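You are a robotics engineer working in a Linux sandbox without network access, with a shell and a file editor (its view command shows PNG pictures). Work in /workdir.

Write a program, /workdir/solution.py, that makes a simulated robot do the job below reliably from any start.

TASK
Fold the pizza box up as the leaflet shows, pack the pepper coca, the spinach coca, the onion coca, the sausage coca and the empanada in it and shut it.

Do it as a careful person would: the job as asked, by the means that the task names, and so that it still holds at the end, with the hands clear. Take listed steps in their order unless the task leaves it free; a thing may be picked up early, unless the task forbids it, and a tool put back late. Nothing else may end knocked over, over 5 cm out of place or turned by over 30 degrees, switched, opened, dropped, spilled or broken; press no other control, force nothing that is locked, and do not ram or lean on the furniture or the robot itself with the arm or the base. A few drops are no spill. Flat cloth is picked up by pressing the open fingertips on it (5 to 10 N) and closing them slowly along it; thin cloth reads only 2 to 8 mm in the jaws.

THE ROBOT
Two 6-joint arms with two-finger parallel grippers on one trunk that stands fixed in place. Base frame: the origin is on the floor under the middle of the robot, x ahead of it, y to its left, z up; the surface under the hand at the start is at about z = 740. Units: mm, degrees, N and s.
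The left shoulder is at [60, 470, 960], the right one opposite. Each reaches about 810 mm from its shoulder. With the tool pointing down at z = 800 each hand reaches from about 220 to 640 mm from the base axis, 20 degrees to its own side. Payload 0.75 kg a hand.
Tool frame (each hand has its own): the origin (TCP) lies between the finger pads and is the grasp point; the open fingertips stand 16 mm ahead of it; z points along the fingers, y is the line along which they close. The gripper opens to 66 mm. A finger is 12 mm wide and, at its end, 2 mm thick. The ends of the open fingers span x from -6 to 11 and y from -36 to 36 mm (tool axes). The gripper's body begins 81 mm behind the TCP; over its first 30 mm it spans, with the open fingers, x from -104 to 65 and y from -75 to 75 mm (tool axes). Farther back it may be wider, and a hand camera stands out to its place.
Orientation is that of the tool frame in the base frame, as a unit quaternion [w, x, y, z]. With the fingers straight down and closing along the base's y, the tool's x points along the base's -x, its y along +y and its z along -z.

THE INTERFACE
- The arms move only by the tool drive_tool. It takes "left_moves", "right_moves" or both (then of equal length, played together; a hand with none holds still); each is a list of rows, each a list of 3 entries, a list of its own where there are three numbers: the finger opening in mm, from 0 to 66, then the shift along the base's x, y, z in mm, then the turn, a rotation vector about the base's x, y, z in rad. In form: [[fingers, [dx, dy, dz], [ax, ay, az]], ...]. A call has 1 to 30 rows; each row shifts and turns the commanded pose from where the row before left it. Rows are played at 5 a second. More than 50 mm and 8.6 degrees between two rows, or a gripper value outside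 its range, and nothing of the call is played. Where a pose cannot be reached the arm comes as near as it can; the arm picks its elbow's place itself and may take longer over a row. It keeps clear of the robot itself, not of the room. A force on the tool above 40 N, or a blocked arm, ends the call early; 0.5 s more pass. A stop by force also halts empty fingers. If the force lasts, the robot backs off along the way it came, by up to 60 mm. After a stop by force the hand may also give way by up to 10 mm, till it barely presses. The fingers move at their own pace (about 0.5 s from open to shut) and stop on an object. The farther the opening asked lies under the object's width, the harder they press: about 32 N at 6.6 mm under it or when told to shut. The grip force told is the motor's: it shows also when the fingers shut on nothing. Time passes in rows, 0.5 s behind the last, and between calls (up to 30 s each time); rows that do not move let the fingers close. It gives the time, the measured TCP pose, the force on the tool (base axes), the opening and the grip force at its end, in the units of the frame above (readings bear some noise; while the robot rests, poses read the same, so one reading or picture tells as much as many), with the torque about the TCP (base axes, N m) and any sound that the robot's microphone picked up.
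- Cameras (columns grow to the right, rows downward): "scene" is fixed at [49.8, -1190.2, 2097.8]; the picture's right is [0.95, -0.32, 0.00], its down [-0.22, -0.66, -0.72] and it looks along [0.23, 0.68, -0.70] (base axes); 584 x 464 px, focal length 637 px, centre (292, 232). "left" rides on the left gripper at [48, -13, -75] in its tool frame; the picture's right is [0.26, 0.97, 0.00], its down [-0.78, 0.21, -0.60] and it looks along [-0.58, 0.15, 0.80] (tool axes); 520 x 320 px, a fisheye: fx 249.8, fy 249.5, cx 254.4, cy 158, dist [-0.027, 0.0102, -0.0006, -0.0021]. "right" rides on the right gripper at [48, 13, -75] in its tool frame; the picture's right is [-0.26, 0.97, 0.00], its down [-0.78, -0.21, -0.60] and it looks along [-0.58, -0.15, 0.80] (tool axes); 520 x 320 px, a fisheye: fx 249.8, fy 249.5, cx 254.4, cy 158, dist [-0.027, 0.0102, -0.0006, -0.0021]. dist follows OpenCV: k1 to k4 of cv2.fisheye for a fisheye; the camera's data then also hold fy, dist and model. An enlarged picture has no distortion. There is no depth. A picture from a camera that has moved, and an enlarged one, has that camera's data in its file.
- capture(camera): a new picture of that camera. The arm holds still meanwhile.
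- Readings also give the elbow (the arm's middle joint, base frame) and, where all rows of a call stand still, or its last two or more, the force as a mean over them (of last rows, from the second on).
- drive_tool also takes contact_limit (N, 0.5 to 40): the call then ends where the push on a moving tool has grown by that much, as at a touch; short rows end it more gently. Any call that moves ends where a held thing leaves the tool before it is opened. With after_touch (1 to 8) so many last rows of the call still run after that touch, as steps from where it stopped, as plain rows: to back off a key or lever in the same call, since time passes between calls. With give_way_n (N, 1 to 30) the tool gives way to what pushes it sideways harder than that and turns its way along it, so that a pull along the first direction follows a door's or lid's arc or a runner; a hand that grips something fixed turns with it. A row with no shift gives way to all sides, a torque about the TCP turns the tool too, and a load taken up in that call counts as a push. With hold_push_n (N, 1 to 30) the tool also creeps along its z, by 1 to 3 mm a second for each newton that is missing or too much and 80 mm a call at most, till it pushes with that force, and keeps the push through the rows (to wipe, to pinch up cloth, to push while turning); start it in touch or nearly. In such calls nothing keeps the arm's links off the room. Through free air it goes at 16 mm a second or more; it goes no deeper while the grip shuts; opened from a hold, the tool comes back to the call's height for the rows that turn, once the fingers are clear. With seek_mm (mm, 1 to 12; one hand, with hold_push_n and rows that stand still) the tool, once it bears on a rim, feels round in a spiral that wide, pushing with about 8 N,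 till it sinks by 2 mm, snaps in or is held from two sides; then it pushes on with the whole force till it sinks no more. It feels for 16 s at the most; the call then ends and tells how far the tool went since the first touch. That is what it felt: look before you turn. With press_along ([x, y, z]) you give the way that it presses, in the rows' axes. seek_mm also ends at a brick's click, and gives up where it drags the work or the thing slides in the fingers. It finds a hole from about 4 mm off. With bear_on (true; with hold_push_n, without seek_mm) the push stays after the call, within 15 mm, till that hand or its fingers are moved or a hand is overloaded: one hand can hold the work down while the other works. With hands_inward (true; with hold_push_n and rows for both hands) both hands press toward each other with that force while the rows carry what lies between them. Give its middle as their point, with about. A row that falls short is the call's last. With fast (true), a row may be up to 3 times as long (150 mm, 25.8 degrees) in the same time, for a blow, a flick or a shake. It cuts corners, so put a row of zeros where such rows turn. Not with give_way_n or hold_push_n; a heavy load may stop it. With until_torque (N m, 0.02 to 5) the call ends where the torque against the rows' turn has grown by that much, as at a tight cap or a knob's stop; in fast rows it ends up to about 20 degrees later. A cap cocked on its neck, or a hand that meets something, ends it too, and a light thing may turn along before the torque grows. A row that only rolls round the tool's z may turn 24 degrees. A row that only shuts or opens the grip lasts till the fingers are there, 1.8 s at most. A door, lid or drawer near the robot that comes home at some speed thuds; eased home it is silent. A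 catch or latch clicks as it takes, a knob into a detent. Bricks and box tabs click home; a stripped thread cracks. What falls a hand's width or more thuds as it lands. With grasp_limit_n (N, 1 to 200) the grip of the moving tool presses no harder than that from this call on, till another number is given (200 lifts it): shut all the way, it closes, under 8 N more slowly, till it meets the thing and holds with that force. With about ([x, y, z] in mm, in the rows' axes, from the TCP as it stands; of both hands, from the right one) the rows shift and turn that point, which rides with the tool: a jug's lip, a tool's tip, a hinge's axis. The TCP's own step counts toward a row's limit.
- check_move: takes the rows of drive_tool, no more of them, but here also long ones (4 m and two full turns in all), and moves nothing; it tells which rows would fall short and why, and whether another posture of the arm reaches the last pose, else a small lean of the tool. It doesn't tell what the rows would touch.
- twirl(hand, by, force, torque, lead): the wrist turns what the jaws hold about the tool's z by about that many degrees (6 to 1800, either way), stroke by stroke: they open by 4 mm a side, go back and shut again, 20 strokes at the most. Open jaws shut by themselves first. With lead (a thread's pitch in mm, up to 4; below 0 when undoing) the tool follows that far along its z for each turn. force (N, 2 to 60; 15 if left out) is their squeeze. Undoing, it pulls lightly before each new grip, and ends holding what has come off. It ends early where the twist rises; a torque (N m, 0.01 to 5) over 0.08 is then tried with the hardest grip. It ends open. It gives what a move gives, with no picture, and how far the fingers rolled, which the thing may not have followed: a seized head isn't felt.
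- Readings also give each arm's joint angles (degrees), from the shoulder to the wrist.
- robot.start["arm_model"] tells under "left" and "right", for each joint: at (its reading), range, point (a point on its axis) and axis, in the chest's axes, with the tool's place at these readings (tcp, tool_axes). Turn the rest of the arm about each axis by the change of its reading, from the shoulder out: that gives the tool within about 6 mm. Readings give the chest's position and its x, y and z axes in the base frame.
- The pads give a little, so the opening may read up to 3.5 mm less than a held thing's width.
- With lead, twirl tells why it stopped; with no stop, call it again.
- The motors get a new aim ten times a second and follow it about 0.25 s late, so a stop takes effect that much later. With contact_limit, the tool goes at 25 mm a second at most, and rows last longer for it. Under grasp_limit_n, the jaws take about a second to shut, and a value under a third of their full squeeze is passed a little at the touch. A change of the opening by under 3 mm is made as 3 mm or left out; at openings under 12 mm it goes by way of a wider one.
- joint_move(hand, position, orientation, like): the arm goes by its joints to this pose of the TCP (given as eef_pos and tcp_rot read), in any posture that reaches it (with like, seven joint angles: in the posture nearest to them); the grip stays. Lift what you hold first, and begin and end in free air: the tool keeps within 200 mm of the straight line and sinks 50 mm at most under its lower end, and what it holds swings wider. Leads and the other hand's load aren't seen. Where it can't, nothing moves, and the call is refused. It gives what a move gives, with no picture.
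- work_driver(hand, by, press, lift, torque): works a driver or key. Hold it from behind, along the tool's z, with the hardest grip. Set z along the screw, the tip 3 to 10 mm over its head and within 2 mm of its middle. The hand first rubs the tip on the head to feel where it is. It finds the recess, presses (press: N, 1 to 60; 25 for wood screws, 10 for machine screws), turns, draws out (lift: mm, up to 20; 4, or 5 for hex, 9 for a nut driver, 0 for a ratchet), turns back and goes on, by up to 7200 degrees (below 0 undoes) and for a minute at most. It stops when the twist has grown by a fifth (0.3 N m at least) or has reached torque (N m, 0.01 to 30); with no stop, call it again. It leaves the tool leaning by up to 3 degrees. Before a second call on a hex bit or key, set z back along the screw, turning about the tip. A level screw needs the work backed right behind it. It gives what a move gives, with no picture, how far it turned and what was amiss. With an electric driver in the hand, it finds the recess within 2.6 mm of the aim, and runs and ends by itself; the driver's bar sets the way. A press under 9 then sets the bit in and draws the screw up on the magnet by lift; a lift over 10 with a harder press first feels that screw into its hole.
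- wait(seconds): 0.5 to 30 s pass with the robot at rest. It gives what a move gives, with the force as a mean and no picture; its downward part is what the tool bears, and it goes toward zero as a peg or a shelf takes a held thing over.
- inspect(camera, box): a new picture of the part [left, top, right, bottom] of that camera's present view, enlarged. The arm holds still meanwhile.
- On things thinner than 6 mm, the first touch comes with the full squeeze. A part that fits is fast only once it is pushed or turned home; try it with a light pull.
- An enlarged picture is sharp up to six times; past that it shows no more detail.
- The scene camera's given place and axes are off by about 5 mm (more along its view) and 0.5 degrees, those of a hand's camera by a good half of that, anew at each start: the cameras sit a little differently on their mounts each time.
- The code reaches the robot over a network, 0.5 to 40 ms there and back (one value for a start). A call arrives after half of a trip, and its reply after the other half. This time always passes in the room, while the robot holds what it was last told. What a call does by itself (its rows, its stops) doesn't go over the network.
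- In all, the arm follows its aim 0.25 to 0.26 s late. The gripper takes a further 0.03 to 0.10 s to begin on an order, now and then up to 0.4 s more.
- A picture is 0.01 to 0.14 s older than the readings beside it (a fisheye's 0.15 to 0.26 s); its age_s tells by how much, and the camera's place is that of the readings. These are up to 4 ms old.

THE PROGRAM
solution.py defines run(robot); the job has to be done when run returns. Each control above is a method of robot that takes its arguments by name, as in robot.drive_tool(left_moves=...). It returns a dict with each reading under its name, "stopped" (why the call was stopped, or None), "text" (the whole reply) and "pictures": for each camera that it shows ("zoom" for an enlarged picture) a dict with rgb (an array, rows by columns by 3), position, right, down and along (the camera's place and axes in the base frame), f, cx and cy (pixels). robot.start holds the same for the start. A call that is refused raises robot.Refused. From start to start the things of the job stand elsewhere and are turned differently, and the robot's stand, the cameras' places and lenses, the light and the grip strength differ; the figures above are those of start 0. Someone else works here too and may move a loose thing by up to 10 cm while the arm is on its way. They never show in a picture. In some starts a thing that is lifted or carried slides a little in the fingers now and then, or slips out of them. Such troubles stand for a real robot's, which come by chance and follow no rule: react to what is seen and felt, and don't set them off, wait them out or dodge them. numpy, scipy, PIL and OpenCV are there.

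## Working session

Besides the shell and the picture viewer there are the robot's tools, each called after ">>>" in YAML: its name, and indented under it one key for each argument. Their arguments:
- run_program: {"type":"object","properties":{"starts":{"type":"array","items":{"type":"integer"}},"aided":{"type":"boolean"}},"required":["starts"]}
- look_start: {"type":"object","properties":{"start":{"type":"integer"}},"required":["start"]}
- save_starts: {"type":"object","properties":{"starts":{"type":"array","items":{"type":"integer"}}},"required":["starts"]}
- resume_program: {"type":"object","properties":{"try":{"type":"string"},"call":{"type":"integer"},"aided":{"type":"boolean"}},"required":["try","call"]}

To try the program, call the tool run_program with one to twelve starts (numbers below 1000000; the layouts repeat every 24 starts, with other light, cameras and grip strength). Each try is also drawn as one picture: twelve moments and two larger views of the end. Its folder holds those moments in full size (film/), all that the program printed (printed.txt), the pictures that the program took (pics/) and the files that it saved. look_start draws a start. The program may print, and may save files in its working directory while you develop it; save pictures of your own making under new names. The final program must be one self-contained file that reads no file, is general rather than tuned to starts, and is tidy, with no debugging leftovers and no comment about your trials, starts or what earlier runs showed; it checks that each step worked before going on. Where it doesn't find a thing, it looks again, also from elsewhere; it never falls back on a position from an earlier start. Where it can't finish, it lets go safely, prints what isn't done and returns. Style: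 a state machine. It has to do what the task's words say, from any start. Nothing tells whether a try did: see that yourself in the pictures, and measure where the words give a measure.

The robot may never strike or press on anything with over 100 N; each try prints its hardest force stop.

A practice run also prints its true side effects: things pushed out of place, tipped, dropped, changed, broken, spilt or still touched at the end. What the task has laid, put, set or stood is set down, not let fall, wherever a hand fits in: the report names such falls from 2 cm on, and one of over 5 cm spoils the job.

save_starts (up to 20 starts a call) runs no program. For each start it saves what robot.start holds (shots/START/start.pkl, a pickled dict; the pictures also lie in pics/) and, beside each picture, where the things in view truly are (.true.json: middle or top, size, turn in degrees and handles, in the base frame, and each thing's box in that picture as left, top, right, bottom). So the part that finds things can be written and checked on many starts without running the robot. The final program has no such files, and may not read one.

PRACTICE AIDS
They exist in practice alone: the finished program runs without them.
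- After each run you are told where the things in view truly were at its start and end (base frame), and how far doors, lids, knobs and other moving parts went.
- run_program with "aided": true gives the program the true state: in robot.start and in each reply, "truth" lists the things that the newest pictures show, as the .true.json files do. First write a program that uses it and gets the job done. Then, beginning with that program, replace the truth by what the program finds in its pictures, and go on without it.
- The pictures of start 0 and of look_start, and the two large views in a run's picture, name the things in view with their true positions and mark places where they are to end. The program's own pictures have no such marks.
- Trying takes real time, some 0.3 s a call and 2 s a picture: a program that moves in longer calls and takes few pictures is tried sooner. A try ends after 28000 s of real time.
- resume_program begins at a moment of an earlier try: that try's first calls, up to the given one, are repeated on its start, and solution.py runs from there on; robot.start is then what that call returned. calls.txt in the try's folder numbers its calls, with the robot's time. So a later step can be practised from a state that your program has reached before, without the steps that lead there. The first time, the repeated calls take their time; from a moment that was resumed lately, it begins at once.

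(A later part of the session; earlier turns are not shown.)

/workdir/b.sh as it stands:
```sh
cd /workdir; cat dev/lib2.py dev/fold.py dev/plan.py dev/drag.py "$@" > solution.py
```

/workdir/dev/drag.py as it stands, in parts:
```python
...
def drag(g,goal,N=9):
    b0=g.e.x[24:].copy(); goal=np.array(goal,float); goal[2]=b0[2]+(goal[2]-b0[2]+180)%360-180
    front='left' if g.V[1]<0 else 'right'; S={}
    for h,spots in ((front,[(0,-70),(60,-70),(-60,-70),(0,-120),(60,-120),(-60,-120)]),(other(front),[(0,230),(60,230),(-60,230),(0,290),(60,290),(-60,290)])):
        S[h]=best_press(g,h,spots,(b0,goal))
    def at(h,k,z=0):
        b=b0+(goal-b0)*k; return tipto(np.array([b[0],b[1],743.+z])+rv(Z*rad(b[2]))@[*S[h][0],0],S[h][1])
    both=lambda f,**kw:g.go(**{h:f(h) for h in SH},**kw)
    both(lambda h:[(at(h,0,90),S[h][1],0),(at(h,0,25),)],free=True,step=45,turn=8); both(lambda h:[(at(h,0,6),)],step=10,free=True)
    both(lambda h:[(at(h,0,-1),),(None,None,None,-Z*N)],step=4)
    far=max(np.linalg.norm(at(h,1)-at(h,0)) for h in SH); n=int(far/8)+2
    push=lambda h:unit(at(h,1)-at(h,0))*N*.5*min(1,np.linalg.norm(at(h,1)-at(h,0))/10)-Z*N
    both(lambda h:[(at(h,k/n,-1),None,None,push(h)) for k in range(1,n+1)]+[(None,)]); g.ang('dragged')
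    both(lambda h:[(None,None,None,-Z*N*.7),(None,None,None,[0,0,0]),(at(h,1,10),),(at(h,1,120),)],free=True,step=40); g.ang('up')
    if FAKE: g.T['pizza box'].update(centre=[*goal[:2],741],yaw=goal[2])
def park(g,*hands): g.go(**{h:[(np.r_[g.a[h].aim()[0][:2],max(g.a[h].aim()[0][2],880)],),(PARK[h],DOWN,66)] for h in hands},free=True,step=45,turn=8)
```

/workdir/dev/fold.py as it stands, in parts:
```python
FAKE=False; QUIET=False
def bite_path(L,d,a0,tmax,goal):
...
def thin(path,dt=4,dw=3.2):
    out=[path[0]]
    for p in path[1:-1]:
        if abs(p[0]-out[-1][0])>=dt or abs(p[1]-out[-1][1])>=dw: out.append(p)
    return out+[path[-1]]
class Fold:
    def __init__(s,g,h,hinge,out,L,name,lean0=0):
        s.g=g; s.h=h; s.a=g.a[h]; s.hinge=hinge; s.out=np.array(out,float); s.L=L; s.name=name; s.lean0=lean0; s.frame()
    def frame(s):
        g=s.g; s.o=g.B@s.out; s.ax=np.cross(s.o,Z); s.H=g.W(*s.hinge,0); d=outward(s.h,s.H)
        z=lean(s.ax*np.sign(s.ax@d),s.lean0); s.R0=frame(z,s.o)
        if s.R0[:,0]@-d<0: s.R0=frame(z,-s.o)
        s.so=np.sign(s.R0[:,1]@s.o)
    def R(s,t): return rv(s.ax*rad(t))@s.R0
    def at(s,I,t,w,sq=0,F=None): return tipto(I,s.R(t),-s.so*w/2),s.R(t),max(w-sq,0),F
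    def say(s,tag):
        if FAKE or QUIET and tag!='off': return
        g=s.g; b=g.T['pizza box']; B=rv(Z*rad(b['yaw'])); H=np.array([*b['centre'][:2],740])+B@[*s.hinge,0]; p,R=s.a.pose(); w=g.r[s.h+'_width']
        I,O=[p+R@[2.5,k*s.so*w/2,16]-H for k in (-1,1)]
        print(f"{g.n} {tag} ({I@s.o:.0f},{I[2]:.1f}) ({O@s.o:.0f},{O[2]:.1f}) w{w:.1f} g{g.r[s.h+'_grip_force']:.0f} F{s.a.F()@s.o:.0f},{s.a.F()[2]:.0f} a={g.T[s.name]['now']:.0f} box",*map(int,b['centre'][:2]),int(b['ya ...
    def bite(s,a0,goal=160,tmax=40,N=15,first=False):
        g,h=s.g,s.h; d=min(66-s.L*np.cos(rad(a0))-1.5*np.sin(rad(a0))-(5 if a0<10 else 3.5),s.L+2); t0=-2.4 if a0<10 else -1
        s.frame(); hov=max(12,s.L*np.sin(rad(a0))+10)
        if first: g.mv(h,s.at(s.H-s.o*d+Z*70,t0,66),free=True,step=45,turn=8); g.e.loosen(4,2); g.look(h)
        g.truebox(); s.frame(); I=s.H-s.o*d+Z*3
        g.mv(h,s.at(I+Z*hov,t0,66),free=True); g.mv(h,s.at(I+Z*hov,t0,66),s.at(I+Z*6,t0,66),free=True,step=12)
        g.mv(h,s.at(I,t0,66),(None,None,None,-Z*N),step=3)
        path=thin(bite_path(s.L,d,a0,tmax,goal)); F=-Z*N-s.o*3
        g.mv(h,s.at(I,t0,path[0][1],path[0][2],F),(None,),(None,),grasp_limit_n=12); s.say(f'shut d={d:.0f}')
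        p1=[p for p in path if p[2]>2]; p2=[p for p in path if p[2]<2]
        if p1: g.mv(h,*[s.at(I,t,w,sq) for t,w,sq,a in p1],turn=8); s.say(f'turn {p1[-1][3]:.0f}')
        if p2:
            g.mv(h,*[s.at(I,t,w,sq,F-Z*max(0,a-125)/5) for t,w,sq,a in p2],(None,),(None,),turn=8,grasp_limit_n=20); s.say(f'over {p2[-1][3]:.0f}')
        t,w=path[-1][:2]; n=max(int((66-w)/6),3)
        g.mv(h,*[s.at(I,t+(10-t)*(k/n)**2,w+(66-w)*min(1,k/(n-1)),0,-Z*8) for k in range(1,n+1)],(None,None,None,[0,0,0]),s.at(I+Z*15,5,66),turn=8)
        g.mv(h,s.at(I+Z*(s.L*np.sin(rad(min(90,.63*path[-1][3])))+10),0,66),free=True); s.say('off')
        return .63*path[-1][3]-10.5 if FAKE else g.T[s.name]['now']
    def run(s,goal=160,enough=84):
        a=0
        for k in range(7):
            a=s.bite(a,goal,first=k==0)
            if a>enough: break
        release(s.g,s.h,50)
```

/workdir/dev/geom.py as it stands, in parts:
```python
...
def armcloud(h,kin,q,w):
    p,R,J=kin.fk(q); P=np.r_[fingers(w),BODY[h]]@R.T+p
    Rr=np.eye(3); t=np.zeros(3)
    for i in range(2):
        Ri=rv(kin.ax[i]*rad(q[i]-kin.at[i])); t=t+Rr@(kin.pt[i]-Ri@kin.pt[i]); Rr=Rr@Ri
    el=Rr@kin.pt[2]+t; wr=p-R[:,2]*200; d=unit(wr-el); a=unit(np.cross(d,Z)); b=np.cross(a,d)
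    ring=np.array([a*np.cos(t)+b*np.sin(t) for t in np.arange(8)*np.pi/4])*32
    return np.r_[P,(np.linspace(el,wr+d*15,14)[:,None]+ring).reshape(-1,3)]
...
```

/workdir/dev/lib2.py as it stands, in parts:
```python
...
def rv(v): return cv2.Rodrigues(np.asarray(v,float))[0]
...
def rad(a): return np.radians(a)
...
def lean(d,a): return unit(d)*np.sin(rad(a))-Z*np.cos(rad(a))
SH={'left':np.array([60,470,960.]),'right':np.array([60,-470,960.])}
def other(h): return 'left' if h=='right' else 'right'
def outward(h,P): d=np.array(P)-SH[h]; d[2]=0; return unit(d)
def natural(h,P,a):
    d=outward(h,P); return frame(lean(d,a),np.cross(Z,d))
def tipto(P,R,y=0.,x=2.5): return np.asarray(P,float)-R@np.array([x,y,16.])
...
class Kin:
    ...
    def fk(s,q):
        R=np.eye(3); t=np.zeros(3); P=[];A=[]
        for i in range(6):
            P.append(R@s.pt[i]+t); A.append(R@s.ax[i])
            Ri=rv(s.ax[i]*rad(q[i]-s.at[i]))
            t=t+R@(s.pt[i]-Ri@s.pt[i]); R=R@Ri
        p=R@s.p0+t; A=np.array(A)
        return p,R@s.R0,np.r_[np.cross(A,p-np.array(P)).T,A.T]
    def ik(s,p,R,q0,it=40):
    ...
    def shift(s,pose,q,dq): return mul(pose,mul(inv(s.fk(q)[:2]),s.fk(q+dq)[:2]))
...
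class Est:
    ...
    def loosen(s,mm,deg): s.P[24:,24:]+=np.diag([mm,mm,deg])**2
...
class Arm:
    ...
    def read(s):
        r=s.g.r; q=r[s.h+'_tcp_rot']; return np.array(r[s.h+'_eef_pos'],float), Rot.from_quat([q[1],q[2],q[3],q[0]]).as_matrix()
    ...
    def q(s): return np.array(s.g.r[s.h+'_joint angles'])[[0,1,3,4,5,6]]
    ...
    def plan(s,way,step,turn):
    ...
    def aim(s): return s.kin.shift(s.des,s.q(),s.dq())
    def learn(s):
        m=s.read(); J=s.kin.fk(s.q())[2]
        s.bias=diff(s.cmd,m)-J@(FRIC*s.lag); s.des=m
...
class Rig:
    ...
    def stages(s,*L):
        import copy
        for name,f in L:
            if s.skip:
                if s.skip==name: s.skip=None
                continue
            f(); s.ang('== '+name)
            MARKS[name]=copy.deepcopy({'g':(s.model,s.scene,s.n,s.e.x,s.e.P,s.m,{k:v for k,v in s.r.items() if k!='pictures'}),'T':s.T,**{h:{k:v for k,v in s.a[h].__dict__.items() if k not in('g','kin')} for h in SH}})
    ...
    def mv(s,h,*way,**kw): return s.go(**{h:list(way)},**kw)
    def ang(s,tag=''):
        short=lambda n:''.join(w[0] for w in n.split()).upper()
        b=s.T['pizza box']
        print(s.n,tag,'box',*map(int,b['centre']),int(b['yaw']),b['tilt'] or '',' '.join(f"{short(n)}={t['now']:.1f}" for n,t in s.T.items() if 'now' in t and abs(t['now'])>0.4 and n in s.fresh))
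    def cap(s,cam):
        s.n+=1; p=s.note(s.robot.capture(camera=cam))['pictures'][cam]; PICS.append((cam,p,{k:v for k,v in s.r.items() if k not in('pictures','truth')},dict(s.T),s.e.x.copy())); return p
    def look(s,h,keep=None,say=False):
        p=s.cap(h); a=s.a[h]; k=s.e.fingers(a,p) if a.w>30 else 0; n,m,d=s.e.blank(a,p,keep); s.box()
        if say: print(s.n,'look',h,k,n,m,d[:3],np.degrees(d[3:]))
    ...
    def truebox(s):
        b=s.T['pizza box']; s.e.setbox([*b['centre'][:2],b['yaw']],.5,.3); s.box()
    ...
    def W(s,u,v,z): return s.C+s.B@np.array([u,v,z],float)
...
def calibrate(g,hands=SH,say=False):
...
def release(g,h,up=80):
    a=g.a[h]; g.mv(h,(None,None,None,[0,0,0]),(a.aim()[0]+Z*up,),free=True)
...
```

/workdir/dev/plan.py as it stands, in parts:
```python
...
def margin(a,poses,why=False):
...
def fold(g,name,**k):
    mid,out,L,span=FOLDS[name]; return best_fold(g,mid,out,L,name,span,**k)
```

>>> resume_program:
  try: "027_start21"
  call: 22
  aided: true

```text
start 21: the program ran to its end; ended at 78 s after 30 calls; force stops 1, the hardest at 45 N; side effects: none; picture: runs/028_start21/film.png
truly, at the start (base frame, mm): pizza box middle [376.0, 18.0, 741.0], turned 171.0 degrees; pepper coca middle [400.0, 286.0, 760.0], turned -65.0 degrees; pizza box inside top [376.0, 17.0, 743.0], turned 171.0 degrees; spinach coca middle [473.0, 328.0, 760.0], turned -66.0 degrees; onion coca middle [547.0, 371.0, 760.0], turned -56.0 degrees; sausage coca middle [445.0, -457.0, 760.0], turned 99.0 degrees; empanada middle [361.0, -470.0, 760.0], turned 102.0 degrees; pizza box back wall middle [359.0, -98.0, 741.0], turned to -0.0 degrees (shut 90.0, open 0.0); pizza box lid middle [342.0, -208.0, 741.0],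 turned to 0.0 degrees (shut 90.0, open 0.0); pizza box right back ear middle [233.0, -78.0, 741.0], turned to 0.0 degrees (shut 90.0, open 0.0); pizza box right lid wing middle [226.0, -194.0, 741.0], turned to 0.0 degrees (shut 90.0, open 0.0); pizza box right front ear middle [268.0, 153.0, 741.0], turned to -0.0 degrees (shut 90.0, open 0.0); pizza box left back ear middle [485.0, -116.0, 741.0], turned to 0.0 degrees (shut 90.0, open 0.0); pizza box left lid wing middle [458.0, -229.0, 741.0], turned to 0.0 degrees (shut 90.0, open 0.0); pizza box front wall middle [394.0, 134.0, 741.0], turned to -0.0 degrees (shut 90.0, open 0.0); pizza box wall top middle [398.0, 163.0, 741.0], turned to -0.0 degrees (shut 90.0, open 0.0)
truly, at the end (base frame, mm): pizza box middle [384.0, 11.0, 741.0], turned 174.0 degrees; pepper coca middle [400.0, 286.0, 760.0], turned -65.0 degrees; pizza box inside top [384.0, 9.0, 743.0], turned 174.0 degrees; spinach coca middle [473.0, 328.0, 760.0], turned -66.0 degrees; onion coca middle [547.0, 371.0, 760.0], turned -56.0 degrees; sausage coca middle [445.0, -457.0, 760.0], turned 99.0 degrees; empanada middle [361.0, -470.0, 760.0], turned 102.0 degrees; pizza box right front ear middle [270.0, 140.0, 742.0], turned to 0.1 degrees (shut 90.0, open 0.0); pizza box right side middle [258.0, 23.0, 741.0], turned to 0.0 degrees (shut 90.0, open 0.0); pizza box front wall middle [396.0, 127.0, 742.0], turned to 0.2 degrees (shut 90.0, open 0.0); pizza box wall top middle [399.0, 156.0, 742.0], turned to -0.0 degrees (shut 90.0, open 0.0); pizza box inner wall middle [402.0, 184.0, 742.0], turned to -0.0 degrees (shut 90.0, open 0.0); pizza box right back ear middle [247.0, -93.0, 742.0], turned to 0.3 degrees (shut 90.0, open 0.0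); pizza box back wall middle [373.0, -106.0, 741.0], turned to -0.0 degrees (shut 90.0, open 0.0); pizza box lid flap middle [351.0, -325.0, 742.0], turned to 0.3 degrees (shut 90.0, open 0.0); pizza box left front ear middle [522.0, 115.0, 742.0], turned to 0.0 degrees (shut 90.0, open 0.0)
truly, parts that move: pizza box back wall turns from 90 (shut) to 0 (open) degrees: -0 at the start, -0 to -0 on the way, -0 at the end; pizza box lid turns from 90 (shut) to 0 (open) degrees: 0 at the start, 0 to 0 on the way, 0 at the end; pizza box right back ear turns from 90 (shut) to 0 (open) degrees: 0 at the start, 0 to 0.3 on the way, 0.3 at the end; pizza box right lid wing turns from 90 (shut) to 0 (open) degrees: 0 at the start, 0 to 0.3 on the way, 0.3 at the end; pizza box right front ear turns from 90 (shut) to 0 (open) degrees: -0 at the start, -0 to 0.1 on the way, 0.1 at the end; pizza box left back ear turns from 90 (shut) to 0 (open) degrees: 0 at the start, 0 to 0 on the way, 0 at the end; pizza box left lid wing turns from 90 (shut) to 0 (open) degrees: 0 at the start, 0 to 0.2 on the way, 0.2 at the end; pizza box front wall turns from 90 (shut) to 0 (open) degrees: -0 at the start, -0 to 0.2 on the way, 0.2 at the end
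right side left [101.5 -65. ] 8 1.8 shoulder
l g8 N15 t-2.4: |4.1,1.5 w62.8 g6 M0.2 a0 |4.2,6.4 w60.5 g6 M-0.7 a5 |4.1,10.2 w60.5 g7 M-0.9 a10 |4.0,14.5 w60.0 g7 M-0.8 a15
l g12 N15 t-2.4: |4.2,1.6 w58.7 g8 M0.1 a0 |4.2,6.1 w58.2 g11 M-0.7 a5 |3.9,9.3 w58.0 g10 M-0.8 a9 |4.4,14.3 w57.7 g11 M-0.9 a14
l g12 N15 t-1.2: |4.0,2.1 w59.8 g10 M-0.7 a0 |4.1,6.0 w59.8 g10 M-0.8 a4 |4.3,10.2 w59.3 g11 M-0.7 a9 |4.2,11.7 w45.3 g0 M-0.2 a0
!! 52 left stopped in row 4 (left hand): the force on the tool passed its limit a []
```

```bash
cd /workdir && R=$(ls -d runs/* | tail -1); echo $R; grep -v '^ *$' $R/printed.txt | cut -c1-170
```

```text
runs/028_start21
right side left [101.5 -65. ] 8 1.8 shoulder
l g8 N15 t-2.4: |4.1,1.5 w62.8 g6 M0.2 a0 |4.2,6.4 w60.5 g6 M-0.7 a5 |4.1,10.2 w60.5 g7 M-0.9 a10 |4.0,14.5 w60.0 g7 M-0.8 a15
l g12 N15 t-2.4: |4.2,1.6 w58.7 g8 M0.1 a0 |4.2,6.1 w58.2 g11 M-0.7 a5 |3.9,9.3 w58.0 g10 M-0.8 a9 |4.4,14.3 w57.7 g11 M-0.9 a14
l g12 N15 t-1.2: |4.0,2.1 w59.8 g10 M-0.7 a0 |4.1,6.0 w59.8 g10 M-0.8 a4 |4.3,10.2 w59.3 g11 M-0.7 a9 |4.2,11.7 w45.3 g0 M-0.2 a0
!! 52 left stopped in row 4 (left hand): the force on the tool passed its limit a []
```

```bash
cd /workdir && python3 - <<'E'
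import pickle,numpy as np
np.set_printoptions(precision=1,suppress=True,linewidth=200)
L,P=pickle.load(open('runs/028_start21/log.pkl','rb'))
for r,c in L[1:5]+L[-14:]:
    cmd,des,lag,F=c['left']; p=np.array(r['left_eef_pos'])
    print(r['time'],p,'cmd-p',cmd[0]-p,'des-p',des[0]-p,'lag',lag[:3],'F',r['left_contact_force'],F,r['left_width'])
print(L[-1][0]['text'][:600])
E
```

```text
41.9 [268.9  95.8 771.3] cmd-p [ 0.8 -4.2 -6.8] des-p [-0.9 -1.3 -1.5] lag [1. 1. 1.] F [0.7, -0.9, 1.9] [0. 0. 0.] 66.0
42.8 [268.9  91.8 763.4] cmd-p [ 1.1 -4.8 -4.4] des-p [-0.8  2.8  0.4] lag [ 1.   1.  -0.6] F [1.0, 0.8, 3.0] [0. 0. 0.] 66.0
44.6 [268.5  94.4 759.2] cmd-p [ -4.9  10.2 -21. ] des-p [-0.3  0.2 -1.5] lag [-0.2  1.   1. ] F [0.1, -1.1, 26.9] [  0.   0. -15.] 65.8
45.9 [267.7  94.3 758.9] cmd-p [ 11.1  11.4 -17.3] des-p [ 2.9  0.1 -1.1] lag [-1.  1. -1.] F [-9.1, 5.0, 24.4] [  3.   -0.3 -15. ] 62.8
59.6 [273.   89.9 767.5] cmd-p [ 15.4  14.9 -17.9] des-p [1.3 0.1 0.3] lag [-1.  1. -1.] F [-10.0, 2.3, 20.6] [  3.   -0.3 -15. ] 57.7
61.5 [269.3  91.3 775.8] cmd-p [ 3.2 -4.5  6.2] des-p [0.2 0.3 2.6] lag [ 1. -1.  1.] F [3.4, -4.3, -3.4] [0. 0. 0.] 66.0
62.5 [269.1  92.8 768.2] cmd-p [ 3.3 -5.6  6.3] des-p [ 0.4 -0.6  2.6] lag [ 1. -1.  1.] F [3.5, -5.4, -3.8] [0. 0. 0.] 66.0
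63.4 [270.3  92.1 767.1] cmd-p [-0.4 -1.9 -6.3] des-p [-0.7  0.2 -2.4] lag [1. 1. 1.] F [1.3, -1.1, 2.6] [0. 0. 0.] 66.0
65.1 [269.5  92.9 759.5] cmd-p [ -2.8   4.9 -18.1] des-p [ 0.2 -0.6 -0.8] lag [ 0.8  1.  -1. ] F [-3.9, 6.2, 22.5] [  0.   0. -15.] 65.3
66.5 [272.3  92.7 759.3] cmd-p [  8.5  10.6 -16.9] des-p [-0.2 -0.6 -0.6] lag [-1.  1. -1.] F [-7.6, 2.7, 19.7] [  3.   -0.3 -15. ] 59.8
67.4 [272.8  91.8 762. ] cmd-p [ 10.3  11.1 -16.9] des-p [ 0.1 -0.8 -0.3] lag [-1.  1. -1.] F [-8.4, 3.3, 21.8] [  3.   -0.3 -15. ] 59.8
68.8 [273.8  90.6 764.8] cmd-p [ 12.   12.3 -17.4] des-p [ 0.1 -0.6 -0.3] lag [-1.  1. -1.] F [-7.9, 2.8, 22.3] [  3.   -0.3 -15. ] 59.3
70.3 [282.1  89.9 766.1] cmd-p [  7.3  13.5 -16.4] des-p [-6.5 -0.9  1.7] lag [-1.  1. -1.] F [-2.1, -4.3, 18.4] [  3.   -0.3 -15. ] 45.3
72.2 [270.7  90.6 775.5] cmd-p [ 2.7 -5.1  6.8] des-p [0.1 0.1 3. ] lag [ 1. -1.  1.] F [3.5, -5.4, -4.1] [0. 0. 0.] 66.0
73.2 [271.   91.5 767.5] cmd-p [ 3.7 -5.9  5.4] des-p [ 1.2 -0.6  1.4] lag [ 1. -1.  1.] F [3.6, -5.4, -3.6] [0. 0. 0.] 66.0
74.1 [273.6  91.5 764.1] cmd-p [-0.2 -2.6 -6. ] des-p [-1.3 -0.5 -1.2] lag [1. 1. 1.] F [1.1, 0.0, 0.8] [0. 0. 0.] 66.0
75.8 [271.7  91.8 759.4] cmd-p [ -4.3   5.5 -20.9] des-p [ 0.7 -0.7 -2.5] lag [ 1.  1. -0.] F [-2.7, 5.1, 24.3] [  0.   0. -15.] 65.8
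77.5 [263.9  91.1 758.9] cmd-p [0. 0. 0.] des-p [0. 0. 0.] lag [-1.  1. -1.] F [0.0, -0.8, 1.4] [0. 0. 0.] 46.5
time: 77.5
left_eef_pos: [263.9, 91.1, 758.9]
left_tcp_rot: [0.046, 0.738, 0.672, -0.038]
left_contact_force: [0.0, -0.8, 1.4]
left_mean force: [-12.87, 9.47, 31.5]
left_moment: [0.03, 0.0, 0.0]
left_width: 46.5
left_grip_force: 1.6
left_joint angles: [60.3, 32.2, 0.0, 106.4, 5.2, 35.5, -39.1]
left_elbow: [163.9, 287.0, 1182.1]
right_eef_pos: [297.4, -372.8, 971.6]
right_tcp_rot: [0.007, 0.006, 0.999, 0.033]
right_contact_force: [0.0, -0.6, -1.0]
right_mean force: [0.78, 0.91, -0.3]
right_moment: [0.05, -0.1, 0.0]
right_width: 65.5
right_grip_force: 0.0
right_joint angles: [19.8, -18.0, 0.0, 1
```

```bash
cd /workdir && python3 - <<'E'
s=open('dev/fold.py').read()
s=s.replace("s.name=name; s.lean0=lean0; s.frame()","s.name=name; s.lean0=lean0; s.skew=0; s.frame()")
s=s.replace("        s.so=np.sign(s.R0[:,1]@s.o)\n","""        s.so=np.sign(s.R0[:,1]@s.o); k=-1 if s.R0[2,0]>0 else 1; s.xc=2.5+5*k*min(1,s.lean0/3)
        s.R0=rv(-Z*rad(s.skew)*np.sign(np.cross(Z,s.R0[:,0]*k)@s.o))@s.R0
""")
s=s.replace("return tipto(I,s.R(t),-s.so*w/2),s.R(t)","return tipto(I,s.R(t),-s.so*w/2,s.xc),s.R(t)")
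s=s.replace("    def say(s,tag):","""    def share(s):
        "the part of the push that the outer fingertip bears"
        F=s.a.F(); M=np.array(s.g.r[s.h+'_moment'])*1000+np.cross(Z*16,F); return .5+M@s.ax/max(F[2],8)/s.g.r[s.h+'_width']
    def say(s,tag):""")
open('dev/fold.py','w').write(s)
E
cat > dev/e14.py <<'E'
def trial(s,grip,dt,t0,N=11,d=10,first=False,bias=2):
    g,h=s.g,s.h; s.frame()
    if first: g.mv(h,s.at(s.H-s.o*d+Z*70,t0,66),free=True,step=45,turn=8); g.e.loosen(4,2); g.look(h)
    g.truebox(); s.frame(); I=s.H-s.o*d+Z*3; hov=12
    g.mv(h,s.at(I+Z*hov,t0,66),free=True); g.mv(h,s.at(I+Z*hov,t0,66),s.at(I+Z*6,t0,66),free=True,step=12)
    g.mv(h,s.at(I,t0,66),(None,None,None,-Z*N),step=3); F=-Z*N-s.o*bias; sh=[]
    for k in range(5):
        sh.append(s.share())
        if .2<sh[-1]<.45: break
        t0+=np.clip((sh[-1]-.32)*1.6,-.6,.8); g.mv(h,s.at(I,t0,66))
    if dt==0 and grip==7: print(' sh',*[f'{x:.2f}' for x in sh],f't0={t0:.1f} F{s.a.F()[2]:.0f}',end=' ')
    w=s.L+d; g.mv(h,s.at(I,t0+dt,66),s.at(I,t0+dt,w,9,F),(None,),(None,),(None,),grasp_limit_n=grip)
    g.mv(h,s.at(I,t0+dt+14,w,9),turn=3); print(f"{g.T[s.name]['now']:.0f}",end=' ')
    g.mv(h,s.at(I,12,66,0,-Z*8),(None,),(None,None,None,[0,0,0]),s.at(I+Z*15,5,66))
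    return t0
def main(g,robot):
    def t():
        for name,vs in (('right side',((0,0),(8,0),(8,7),(8,-7),(0,7))),('left side',((8,0),(8,7)))):
            g.truebox(); k,m=fold(g,name,say=True,hands=['left' if name[0]=='r' else 'right']); t0=-2.2; first=True
            for k.lean0,k.skew in vs:
                print(k.lean0,k.skew,end=':')
                for grip in (7,11):
                    for dt in (0,.8,1.5): t0=trial(k,grip,dt,t0,first=first); first=False
                    print('|',end=' ')
                print()
            park(g,k.h)
    g.stages(('place',0),('t',t))
RESUME=('027_start21','place')
E
sh b.sh dev/e14.py
```

```text
(no output)
```

>>> resume_program:
  try: "027_start21"
  call: 22
  aided: true

```text
start 21: the program ran to its end; ended at 543 s after 425 calls; force stops 0; side effects: none; picture: runs/029_start21/film.png
truly, at the start (base frame, mm): pizza box middle [376.0, 18.0, 741.0], turned 171.0 degrees; pepper coca middle [400.0, 286.0, 760.0], turned -65.0 degrees; pizza box inside top [376.0, 17.0, 743.0], turned 171.0 degrees; spinach coca middle [473.0, 328.0, 760.0], turned -66.0 degrees; onion coca middle [547.0, 371.0, 760.0], turned -56.0 degrees; sausage coca middle [445.0, -457.0, 760.0], turned 99.0 degrees; empanada middle [361.0, -470.0, 760.0], turned 102.0 degrees; pizza box back wall middle [359.0, -98.0, 741.0], turned to -0.0 degrees (shut 90.0, open 0.0); pizza box lid middle [342.0, -208.0, 741.0], turned to 0.0 degrees (shut 90.0, open 0.0); pizza box right back ear middle [233.0, -78.0, 741.0], turned to 0.0 degrees (shut 90.0, open 0.0); pizza box right lid wing middle [226.0, -194.0, 741.0], turned to 0.0 degrees (shut 90.0, open 0.0); pizza box right front ear middle [268.0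, 153.0, 741.0], turned to -0.0 degrees (shut 90.0, open 0.0); pizza box left back ear middle [485.0, -116.0, 741.0], turned to 0.0 degrees (shut 90.0, open 0.0); pizza box left lid wing middle [458.0, -229.0, 741.0], turned to 0.0 degrees (shut 90.0, open 0.0); pizza box front wall middle [394.0, 134.0, 741.0], turned to -0.0 degrees (shut 90.0, open 0.0); pizza box wall top middle [398.0, 163.0, 741.0], turned to -0.0 degrees (shut 90.0, open 0.0)
truly, at the end (base frame, mm): pizza box middle [343.0, 17.0, 741.0], turned 165.0 degrees; pepper coca middle [400.0, 286.0, 760.0], turned -65.0 degrees; pizza box inside top [343.0, 15.0, 743.0], turned 165.0 degrees; spinach coca middle [473.0, 328.0, 760.0], turned -66.0 degrees; onion coca middle [547.0, 371.0, 760.0], turned -56.0 degrees; sausage coca middle [445.0, -457.0, 760.0], turned 99.0 degrees; empanada middle [361.0, -470.0, 760.0], turned 102.0 degrees; pizza box lid flap middle [254.0, -308.0, 742.0], turned to 0.2 degrees (shut 90.0, open 0.0); serving board middle [403.0, -463.0, 745.0], turned 99.0 degrees; pizza box left lid wing middle [394.0, -239.0, 742.0], turned to 0.1 degrees (shut 90.0, open 0.0); pizza box lid middle [282.0, -205.0, 742.0], turned to -0.0 degrees (shut 90.0, open 0.0); serving board middle [473.0, 328.0, 745.0], turned -60.0 degrees; pizza box inner wall middle [389.0, 185.0, 742.0], turned to -0.0 degrees (shut 90.0, open 0.0); pizza box right front ear middle [252.0, 163.0, 746.0], turned to 0.0 degrees (shut 90.0, open 0.0); pizza box wall top middle [382.0, 157.0, 742.0], turned to -0.0 degrees (shut 90.0, open 0.0); pizza box right lid wing middle [169.0, -177.0, 742.0], turned to 0.2 degrees (shut 90.0, open 0.0)
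truly, parts that move: pizza box back wall turns from 90 (shut) to 0 (open) degrees: -0 at the start, -0 to 0.1 on the way, 0 at the end; pizza box lid turns from 90 (shut) to 0 (open) degrees: 0 at the start, -0.1 to 0 on the way, -0 at the end; pizza box right back ear turns from 90 (shut) to 0 (open) degrees: 0 at the start, 0 to 0.5 on the way, 0.3 at the end; pizza box right lid wing turns from 90 (shut) to 0 (open) degrees: 0 at the start, 0 to 0.3 on the way, 0.2 at the end; pizza box right front ear turns from 90 (shut) to 0 (open) degrees: -0 at the start, -0 to 0.2 on the way, 0 at the end; pizza box left back ear turns from 90 (shut) to 0 (open) degrees: 0 at the start, 0 to 0.3 on the way, 0.3 at the end; pizza box left lid wing turns from 90 (shut) to 0 (open) degrees: 0 at the start, 0 to 0.2 on the way, 0.1 at the end; pizza box front wall turns from 90 (shut) to 0 (open) degrees: -0 at the start, -0 to 0.3 on the way, 0.2 at the end
right side left [101.5 -65. ] 8 1.7 shoulder
0 0: sh -0.04 1.00 -0.17 0.20 1.45 t0=-2.0 F15 0 0 0 | 15 0 0 | 
8 0: sh 0.12 0.47 -0.23 1.48 -0.20 t0=-2.3 F8 16 16 17 | 17 19 20 | 
8 7: sh 0.02 1.12 -0.27 1.23 -0.29 t0=-2.2 F8 20 22 22 | 22 23 24 | 
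8 -7: sh 0.87 -0.28 1.39 -0.13 1.23 t0=-1.3 F12 23 24 23 | 22 24 25 | 
0 7: sh 0.10 0.37 t0=-2.5 F13 24 25 24 | 24 25 25 | 
left side right [-101.5   65. ] 16 1.2 sing
8 0: sh -0.37 1.09 -0.46 0.29 t0=-2.6 F9 0 0 0 | 1 15 0 | 
8 7: sh 0.66 -0.50 0.91 -0.47 1.03 t0=-2.2 F7 0 0 0 | 12 0 1 | 
447 == t box 343 17 741 165
```

```bash
cd /workdir && python3 - <<'E'
import pickle,numpy as np
exec(open('dev/lib2.py').read())
L,P=pickle.load(open('runs/029_start21/log.pkl','rb'))
S=pickle.load(open('shots/21/start.pkl','rb')); x=P[-1][4]
mk=pickle.load(open('runs/029_start21/marks.pkl','rb')); x=mk['t']['g'][3]
T={}; n=0
for i,(r,c) in enumerate(L):
    for t in r.get('truth',[]): T[t['name']]=t
    for h,name,sg in (('left','pizza box right side',1),('right','pizza box left side',-1)):
        if h in c and c[h][3][2]<-9 and np.linalg.norm(c[h][3][:2])>1:
            n+=1
            if h=='left' and n>12: continue
            k=Kin(S['arm_model'][h]); q=np.array(r[h+'_joint angles'])[[0,1,3,4,5,6]]; t=r[h+'_tcp_rot']; rd=(np.array(r[h+'_eef_pos']),Rot.from_quat([t[1],t[2],t[3],t[0]]).as_matrix())
            p,R=k.shift(rd,q,x[0 if h=='left' else 12:][:6]); b=T['pizza box']; B=rv(Z*rad(b['yaw'])); o=B[:,0]*sg; H=np.array([*b['centre'][:2],740])+o*101.5; so=np.sign(R[:,1]@o); w=r[h+'_width']
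            xc=-2.6 if R[2,0]>0 else 7.7
            I,O=[p+R@[xc,kk*so*w/2,16]-H for kk in(-1,1)]; F=np.array(r[h+'_contact_force'])
            print(f"{h[0]} ({I@o:.0f},{I[2]:.1f})({O@o:.0f},{O[2]:.1f}) w{w:.1f} g{r[h+'_grip_force']:.0f} F{F@o:.0f},{F[2]:.0f} a{T[name]['now']:.0f}",end=' | ' if n%2 else '\n')
E
```

```text
l (-9,3.6)(51,1.3) w60.5 g6 F5,14 a0 | l (-9,3.6)(41,13.1) w51.3 g0 F1,13 a0
l (-10,3.5)(50,2.0) w60.3 g6 F4,13 a0 | l (-10,3.7)(40,13.6) w50.8 g0 F5,13 a0
l (-10,3.3)(51,1.8) w60.5 g6 F5,15 a0 | l (-10,3.9)(42,14.4) w53.1 g0 F5,13 a0
l (-8,3.5)(52,0.8) w59.6 g10 F9,20 a0 | l (-8,3.5)(50,13.7) w58.9 g10 F9,16 a15
l (-11,3.4)(51,1.5) w62.1 g10 F8,14 a0 | l (-11,3.5)(40,13.5) w52.4 g0 F4,10 a0
l (-10,3.2)(50,2.7) w60.5 g10 F8,17 a0 | l (-9,3.7)(42,14.3) w51.8 g0 F5,13 a0
r (-4,2.6)(50,-0.3) w54.5 g0 F6,8 a-0 | r (-5,2.8)(45,11.0) w50.8 g0 F8,5 a0
r (-9,2.3)(50,0.1) w58.2 g6 F7,7 a0 | r (-8,2.7)(44,12.2) w53.6 g0 F6,10 a0
r (-9,2.2)(49,0.4) w58.2 g7 F8,8 a0 | r (-9,2.7)(45,12.4) w54.5 g0 F7,9 a0
r (-3,2.5)(51,0.3) w54.1 g3 F4,5 a0 | r (-4,2.8)(47,11.7) w51.8 g0 F7,7 a1
r (-6,2.3)(50,0.5) w56.1 g9 F10,9 a1 | r (-7,3.0)(48,13.0) w55.4 g8 F9,8 a15
r (-6,2.5)(50,1.1) w55.2 g5 F7,7 a0 | r (-6,2.9)(45,12.3) w51.5 g0 F7,9 a0
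r (-8,2.6)(49,0.6) w57.3 g6 F5,6 a0 | r (-7,3.0)(43,12.0) w51.3 g0 F7,8 a0
r (-8,2.8)(50,0.6) w58.9 g5 F2,6 a0 | r (-9,2.9)(45,12.2) w54.5 g0 F5,9 a0
r (-8,2.5)(50,0.8) w59.1 g7 F4,7 a0 | r (-9,2.9)(41,12.2) w51.1 g0 F7,8 a0
r (-6,2.5)(50,0.3) w55.9 g8 F8,9 a0 | r (-5,3.2)(49,12.5) w55.4 g8 F7,9 a12
r (-6,2.7)(49,0.9) w55.7 g7 F7,8 a1 | r (-5,3.0)(45,11.9) w51.5 g0 F7,8 a0
r (-4,2.6)(50,1.6) w54.1 g4 F5,5 a0 | r (-5,3.3)(44,13.1) w50.6 g0 F7,8 a1
```

```bash
cd /workdir && cat > dev/e14.py <<'E'
def bear(s,N,want):
    for k in range(3):
        e=want-s.a.F()[2]
        if abs(e)<3: break
        N+=.7*e; s.g.mv(s.h,(None,None,None,-Z*N))
    return N
def trial(s,grip,t0,want=24,d=10.5,first=False,bias=3):
    g,h=s.g,s.h; s.frame()
    if first: g.mv(h,s.at(s.H-s.o*d+Z*70,t0,66),free=True,step=45,turn=8); g.e.loosen(4,2); g.look(h)
    g.truebox(); s.frame(); I=s.H-s.o*d+Z*3; hov=12
    g.mv(h,s.at(I+Z*hov,t0,66),free=True); g.mv(h,s.at(I+Z*hov,t0,66),s.at(I+Z*6,t0,66),free=True,step=12)
    g.mv(h,s.at(I,t0,66),(None,None,None,-Z*10),step=3); N=bear(s,10,want); F=-Z*N-s.o*bias; sh=s.share()
    w=s.L+d; g.mv(h,s.at(I,t0,w,10,F),(None,),(None,),(None,),grasp_limit_n=grip); w1=g.r[h+'_width']; g1=g.r[h+'_grip_force']; F1=s.a.F()[2]
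    g.mv(h,s.at(I,t0+11,w,10),turn=3); print(f"[{sh:.1f} w{w1:.0f} g{g1:.0f} F{F1:.0f} a{g.T[s.name]['now']:.0f}]",end=' ')
    g.mv(h,s.at(I,t0+11,66,0,-Z*8),(None,),(None,None,None,[0,0,0]),s.at(I+Z*15,5,66))
def main(g,robot):
    def t():
        g.strict=False
        for name,vs in (('right side',((0,0),(8,7))),('left side',((8,0),(8,7)))):
            g.truebox(); k,m=fold(g,name,say=True,hands=['left' if name[0]=='r' else 'right']); first=True
            for k.lean0,k.skew in vs:
                for grip in (12,17,24):
                    print(k.lean0,k.skew,grip,end=':')
                    for t0 in (-2.8,-2.2,-1.5): trial(k,grip,t0,first=first); first=False
                    print()
            park(g,k.h)
    g.stages(('place',0),('t',t))
RESUME=('027_start21','place')
E
sh b.sh dev/e14.py
```

```text
(no output)
```

>>> resume_program:
  try: "027_start21"
  call: 22
  aided: true

```text
start 21: the program ran to its end; ended at 391 s after 276 calls; force stops 0; side effects: none; picture: runs/030_start21/film.png
truly, at the start (base frame, mm): pizza box middle [376.0, 18.0, 741.0], turned 171.0 degrees; pepper coca middle [400.0, 286.0, 760.0], turned -65.0 degrees; pizza box inside top [376.0, 17.0, 743.0], turned 171.0 degrees; spinach coca middle [473.0, 328.0, 760.0], turned -66.0 degrees; onion coca middle [547.0, 371.0, 760.0], turned -56.0 degrees; sausage coca middle [445.0, -457.0, 760.0], turned 99.0 degrees; empanada middle [361.0, -470.0, 760.0], turned 102.0 degrees; pizza box back wall middle [359.0, -98.0, 741.0], turned to -0.0 degrees (shut 90.0, open 0.0); pizza box lid middle [342.0, -208.0, 741.0], turned to 0.0 degrees (shut 90.0, open 0.0); pizza box right back ear middle [233.0, -78.0, 741.0], turned to 0.0 degrees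 (shut 90.0, open 0.0); pizza box right lid wing middle [226.0, -194.0, 741.0], turned to 0.0 degrees (shut 90.0, open 0.0); pizza box right front ear middle [268.0, 153.0, 741.0], turned to -0.0 degrees (shut 90.0, open 0.0); pizza box left back ear middle [485.0, -116.0, 741.0], turned to 0.0 degrees (shut 90.0, open 0.0); pizza box left lid wing middle [458.0, -229.0, 741.0], turned to 0.0 degrees (shut 90.0, open 0.0); pizza box front wall middle [394.0, 134.0, 741.0], turned to -0.0 degrees (shut 90.0, open 0.0); pizza box wall top middle [398.0, 163.0, 741.0], turned to -0.0 degrees (shut 90.0, open 0.0)
truly, at the end (base frame, mm): pizza box middle [302.0, 38.0, 741.0], turned 145.0 degrees; pepper coca middle [403.0, 292.0, 760.0], turned -65.0 degrees; pizza box inside top [301.0, 36.0, 743.0], turned 145.0 degrees; spinach coca middle [477.0, 334.0, 760.0], turned -67.0 degrees; onion coca middle [551.0, 376.0, 760.0], turned -57.0 degrees; sausage coca middle [445.0, -457.0, 760.0], turned 99.0 degrees; empanada middle [361.0, -470.0, 760.0], turned 102.0 degrees; serving board middle [403.0, -463.0, 745.0], turned 99.0 degrees; pizza box left lid wing middle [263.0, -220.0, 742.0], turned to 0.2 degrees (shut 90.0, open 0.0); pizza box right front ear middle [266.0, 207.0, 742.0], turned to 0.3 degrees (shut 90.0, open 0.0); serving board middle [477.0, 335.0, 745.0], turned -61.0 degrees; pizza box inner wall middle [403.0, 180.0, 743.0], turned to 0.8 degrees (shut 90.0, open 0.0); pizza box lid flap middle [108.0, -237.0, 742.0], turned to 0.2 degrees (shut 90.0, open 0.0); pizza box wall top middle [387.0, 157.0, 742.0], turned to 0.8 degrees (shut 90.0, open 0.0); pizza box left back ear middle [339.0, -131.0, 742.0], turned to 0.6 degrees (shut 90.0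, open 0.0); pizza box front wall middle [370.0, 134.0, 742.0], turned to 0.7 degrees (shut 90.0, open 0.0)
truly, parts that move: pizza box back wall turns from 90 (shut) to 0 (open) degrees: -0 at the start, -0 to 0.2 on the way, 0.1 at the end; pizza box lid turns from 90 (shut) to 0 (open) degrees: 0 at the start, -0.2 to 0 on the way, -0.1 at the end; pizza box right back ear turns from 90 (shut) to 0 (open) degrees: 0 at the start, 0 to 0.4 on the way, 0.3 at the end; pizza box right lid wing turns from 90 (shut) to 0 (open) degrees: 0 at the start, 0 to 0.3 on the way, 0.3 at the end; pizza box right front ear turns from 90 (shut) to 0 (open) degrees: -0 at the start, -0 to 0.5 on the way, 0.3 at the end; pizza box left back ear turns from 90 (shut) to 0 (open) degrees: 0 at the start, 0 to 0.6 on the way, 0.6 at the end; pizza box left lid wing turns from 90 (shut) to 0 (open) degrees: 0 at the start, 0 to 0.2 on the way, 0.2 at the end; pizza box front wall turns from 90 (shut) to 0 (open) degrees: -0 at the start, -0 to 0.7 on the way, 0.7 at the end
g9 F25 a10] [0.0 w59 g13 F22 a11] [-0.1 w60 g15 F24 a12] 
0 0 24:[0.6 w56 g10 F22 a11] [0.0 w59 g15 F21 a11] [0.0 w58 g15 F23 a11] 
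8 7 12:[0.8 w58 g8 F25 a10] [0.3 w61 g11 F23 a12] [-0.2 w64 g10 F24 a12] 
8 7 17:[1.1 w56 g9 F23 a10] [0.7 w59 g14 F22 a12] [-0.2 w62 g15 F24 a12] 
8 7 24:[0.7 w59 g16 F24 a12] [1.1 w59 g15 F22 a12] [0.1 w59 g16 F22 a12] 
left side right [-101.5   65. ] 0 1.5 shoulder
8 0 12:[-0.1 w61 g11 F16 a10] [-0.1 w58 g10 F11 a10] [0.0 w55 g6 F10 a0] 
8 0 17:[0.1 w54 g6 F11 a9] [-0.1 w55 g6 F14 a10] [-0.1 w56 g10 F12 a0] 
8 0 24:[0.1 w54 g5 F14 a10] [-0.0 w57 g11 F12 a10] [-0.0 w54 g7 F12 a10] 
8 7 12:[-0.0 w59 g10 F16 a10] [-0.1 w62 g10 F20 a10] [0.0 w60 g10 F15 a11] 
8 7 17:[0.4 w54 g6 F18 a9] [0.1 w59 g13 F21 a10] [0.1 w57 g12 F20 a10] 
8 7 24:[0.4 w55 g8 F22 a9] [-0.0 w57 g12 F21 a10] [0.0 w59 g16 F24 a0] 
298 == t box 302 38 741 145  LBE=0.6 FW=0.7 WT=0.8 IW=0.8
```

```bash
cd /workdir && R=$(ls -d runs/* | tail -1); echo $R; grep -v '^ *$' $R/printed.txt | cut -c1-170 | head -6
```

```text
runs/030_start21
right side left [101.5 -65. ] 8 1.7 shoulder
0 0 12:[0.9 w54 g5 F21 a10] [-0.1 w60 g10 F20 a11] [-0.1 w60 g11 F19 a12] 
0 0 17:[0.8 w55 g9 F25 a10] [0.0 w59 g13 F22 a11] [-0.1 w60 g15 F24 a12] 
0 0 24:[0.6 w56 g10 F22 a11] [0.0 w59 g15 F21 a11] [0.0 w58 g15 F23 a11] 
8 7 12:[0.8 w58 g8 F25 a10] [0.3 w61 g11 F23 a12] [-0.2 w64 g10 F24 a12] 
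8 7 17:[1.1 w56 g9 F23 a10] [0.7 w59 g14 F22 a12] [-0.2 w62 g15 F24 a12] 
```

```bash
cd /workdir
python3 - <<'E'
s=open('dev/lib2.py').read()
s=s.replace("    def learn(s):","""    def miss(s): r=s.read(); return s.des[0]-r[0]+(s.des[1]-r[1])[:,2]*16
    def needed(s,n=3,gain=.8,cap=14):
        "the push that would make up for what the fingertip lags behind its aim (n=2: level only)"
        J=s.kin.fk(s.q())[2]; J=J[:3]+np.cross(J[3:].T,s.read()[1][:,2]*16).T; C=(J/STIFF)@J.T; F=s.force.copy()
        F[:n]+=gain*np.linalg.solve(C[:n,:n]+.15*np.eye(n),s.miss()[:n]); F[:n]*=min(1,cap/max(np.linalg.norm(F[:n]),1e-6)); return F
    def learn(s):""")
open('dev/lib2.py','w').write(s)
s=open('dev/fold.py').read()
old=s[s.index("    def bite(s"):s.index("    def run(s")]
new='''    def bite(s,a0,goal=160,tmax=40,first=False):
        g,h=s.g,s.h; flat=a0<5; d=min(66-s.L*np.cos(rad(a0))-1.5*np.sin(rad(a0))-(4 if a0<10 else 3.5),s.L+2); t0=-2.5 if flat else -1.5
        s.frame(); hov=max(12,s.L*np.sin(rad(a0))+10)
        if first: g.mv(h,s.at(s.H-s.o*d+Z*70,t0,66),free=True,step=45,turn=8); g.e.loosen(4,2); g.look(h)
        g.truebox(); s.frame(); I=s.H-s.o*d+Z*3
        g.mv(h,s.at(I+Z*hov,t0,66),free=True); g.mv(h,s.at(I+Z*hov,t0,66),s.at(I+Z*6,t0,66),free=True,step=12)
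        g.mv(h,s.at(I,t0,66),(None,None,None,-Z*10),step=3); N=bear(g,h,24 if flat else 20)
        path=thin(bite_path(s.L,d,a0,tmax,goal)); F=-Z*N-s.o*2; sq=9 if flat else 6
        g.mv(h,s.at(I,t0,path[0][1],sq if a0<36 else 1.5,F),(None,),(None,),grasp_limit_n=15 if flat else 12); s.say(f'shut d={d:.0f}')
        p1=[p for p in path if p[2]>2]; p2=[p for p in path if p[2]<2]
        if p1: g.mv(h,*[s.at(I,t,w,sq if a-t<36 else 3) for t,w,_,a in p1],turn=8); s.say(f'turn {p1[-1][3]:.0f}')
        if p2:
            g.mv(h,*[s.at(I,t,w,k,F-Z*max(0,a-125)/7) for t,w,k,a in p2],(None,),(None,),turn=8,grasp_limit_n=20); s.say(f'over {p2[-1][3]:.0f}')
        t,w=path[-1][:2]; n=max(int((66-w)/6),3)
        g.mv(h,*[s.at(I,t+(10-t)*(k/n)**2,w+(66-w)*min(1,k/(n-1)),0,-Z*8) for k in range(1,n+1)],(None,None,None,[0,0,0]),s.at(I+Z*15,5,66),turn=8)
        g.mv(h,s.at(I+Z*(s.L*np.sin(rad(min(90,.63*path[-1][3])))+10),0,66),free=True); s.say('off')
        return .63*path[-1][3]-10.5 if FAKE else g.T[s.name]['now']
'''
s=s.replace(old,new)
s=s.replace("class Fold:",'''def bear(g,h,want):
    "press down until the arm reads about this force"
    a=g.a[h]; N=-a.force[2]
    for k in range(3):
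        e=want-a.F()[2]
        if abs(e)<3 or FAKE: break
        N+=.7*e; g.mv(h,(None,None,None,-Z*N))
    return N
class Fold:''')
s=s.replace("def run(s,goal=160,enough=84):","def run(s,goal=160,enough=84,most=8):").replace("range(7)","range(most)")
open('dev/fold.py','w').write(s)
s=open('dev/drag.py').read()
s=s.replace("g.ang('dragged')","""g.ang('dragged')
    for _ in range(3):
        if max(np.linalg.norm(g.a[h].miss()[:2]) for h in SH)<3: break
        both(lambda h:[(None,None,None,g.a[h].needed(2,.9,12)),(None,)]); g.ang(f'fix {g.L.miss()} {g.R.miss()}')""")
s=s.replace("both(lambda h:[(None,None,None,-Z*N*.7),","both(lambda h:[(None,None,None,-Z*N),")
open('dev/drag.py','w').write(s)
E
cat > dev/tray.py <<'E'
def posture(a,poses):
    d=poses[0][0]-SH[a.h]; q=np.array([0,35,90,0,55,0.]); Q=[]
    q[0]=a.kin.at[0]+(np.degrees(np.arctan2(d[1],d[0]))-np.degrees(np.arctan2(*(a.kin.p0-SH[a.h])[1::-1])))*np.sign(a.kin.ax[0][2])
    for p,R,*_ in poses: q=a.kin.ik(p,R,q,50)[0]; Q.append(q)
    return Q
def clouds(a,poses): return np.concatenate([armcloud(a.h,a.kin,q,p[2]) for q,p in zip(posture(a,poses),poses)])
def hold(g,h,uv,work,want=20):
    "press the base down, leaning clear of the other hand's poses"
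    a=g.a[h]; tree=cKDTree(clouds(g.a[other(h)],work)); P=g.W(*uv,3); best=[]; d0=outward(h,P)
    for ln in (10,20,30,40):
        for az in (0,-30,30,-60,60):
            for roll in (0,-45,45):
                d=rv(Z*rad(az))@d0; R=frame(lean(d,ln),np.cross(Z,d))@rv(Z*rad(roll)); way=[(tipto(P+Z*90,R),R,0),(tipto(P,R),R,0)]; m=margin(a,way)
                if m>.2: c=tree.query(clouds(a,way[1:]))[0].min(); best.append((min(m,1)+min(c-30,30)/15-ln/60-abs(roll)/300,len(best),R,(ln,az,roll,round(m,1),round(c))))
    _,_,R,info=max(best); print('hold',info); T=tipto(P,R)
    g.mv(h,(T+Z*110,R,0),(T+Z*25,),free=True,step=45,turn=8); g.mv(h,(T+Z*6,),step=10,free=True)
    g.mv(h,(T,),(None,None,None,-Z*10),step=4); bear(g,h,want)
def ear_way(g,h,su,sv,side,goal,ln):
    P0=g.W(su*101.5,sv*88.2,1.5); up=g.B@[su*np.cos(rad(side)),0,np.sin(rad(side))]; out=g.V*sv; inw=-g.U*su; R=natural(h,P0,ln)
    at=lambda e,z=0:(tipto(P0+up*32+Z*z+42*(out*np.cos(rad(e))+inw*np.sin(rad(e))),R),R,0)
    return at
def ear(g,h,su,sv,goal=150):
    name=f"{'right' if su>0 else 'left'} {'back' if sv>0 else 'front'} ear"; a=g.a[h]
    side=85 if FAKE else g.T[name.split()[0]+' side']['now']
    at=max(((min(margin(a,[f(e) for e in(-40,45,130)]),1)-ln/40,ln,f) for ln in(0,8,16) for f in[ear_way(g,h,su,sv,side,goal,ln)]))[2]
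    g.mv(h,at(-42,70),free=True,step=45,turn=8); g.mv(h,at(-42),free=True,step=20)
    for es in (range(-30,61,15),range(75,goal-30,15),[goal-16],[goal-16]):
        g.mv(h,*[at(e)+(a.needed(3,.6,5) if es[0]>0 and k==0 else None,) for k,e in enumerate(es)]); g.ang(f'{name} {es[-1]} {a.miss()}')
    g.mv(h,*[at(e)+([0,0,0],) for e in range(goal-35,40,-20)],at(45,70),free=True); g.ang('off')
def ears(g,h,sv):
    g.truebox(); work=[ear_way(g,h,su,sv,85,150,8)(e) for su in(1,-1) for e in(90,135)]
    hold(g,other(h),(0,-sv*62),work,18)
    for su in (1,-1): g.truebox(); ear(g,h,su,sv)
    park(g,h); release(g,other(h),100)
E
cat > b.sh <<'E'
cd /workdir; cat dev/lib2.py dev/geom.py dev/fold.py dev/plan.py dev/drag.py dev/tray.py "$@" > solution.py
E
cat > dev/e13.py <<'E'
QUIET=True
def main(g,robot):
    def place(): g.truebox(); drag(g,(388,15,180)); park(g,*SH); g.cap('left'); g.truebox()
    def F(name,**kw):
        def f(): g.truebox(); k,m=fold(g,name,say=True); k.run(**kw); park(g,k.h)
        return f
    g.stages(('cal',lambda:calibrate(g)),('place',place),('near',F('right side',goal=155,enough=79)),('far',F('left side',goal=155,enough=79)),('place2',place),('fears',lambda:ears(g,'left',-1)),('bears',lambda:ears(g,'right',1)))
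RESUME=('025_start21','cal')
E
sh b.sh dev/e13.py; time python3 dev/fake.py 21 2>&1 | head -30
```

```text
<string>:7: RuntimeWarning: invalid value encountered in divide
numpy/linalg/_linalg.py:2431: RuntimeWarning: invalid value encountered in det
  r = _umath_linalg.det(a, signature=signature)
right side left [101.5 -65. ] 0 1.2 shoulder
left side left [-101.5  -65. ] 8 0.7 shoulder
Traceback (most recent call last):
  File "/workdir/dev/fake.py", line 43, in <module>
    S['run'](Fake(st))
    ~~~~~~~~^^^^^^^^^^
  File "<string>", line 189, in run
  File "<string>", line 473, in main
  File "<string>", line 210, in stages
  File "<string>", line 469, in place
  File "<string>", line 426, in drag
  File "<string>", line 421, in <lambda>
  File "<string>", line 218, in go
  File "<string>", line 169, in plan
  File "<string>", line 20, in diff
  File "<string>", line 6, in logR
  File "scipy/spatial/transform/_rotation.pyx", line 1159, in scipy.spatial.transform._rotation.Rotation.from_matrix
numpy.linalg.LinAlgError: SVD did not converge
real	0m4.776s
user	0m4.749s
sys	0m0.136s
```

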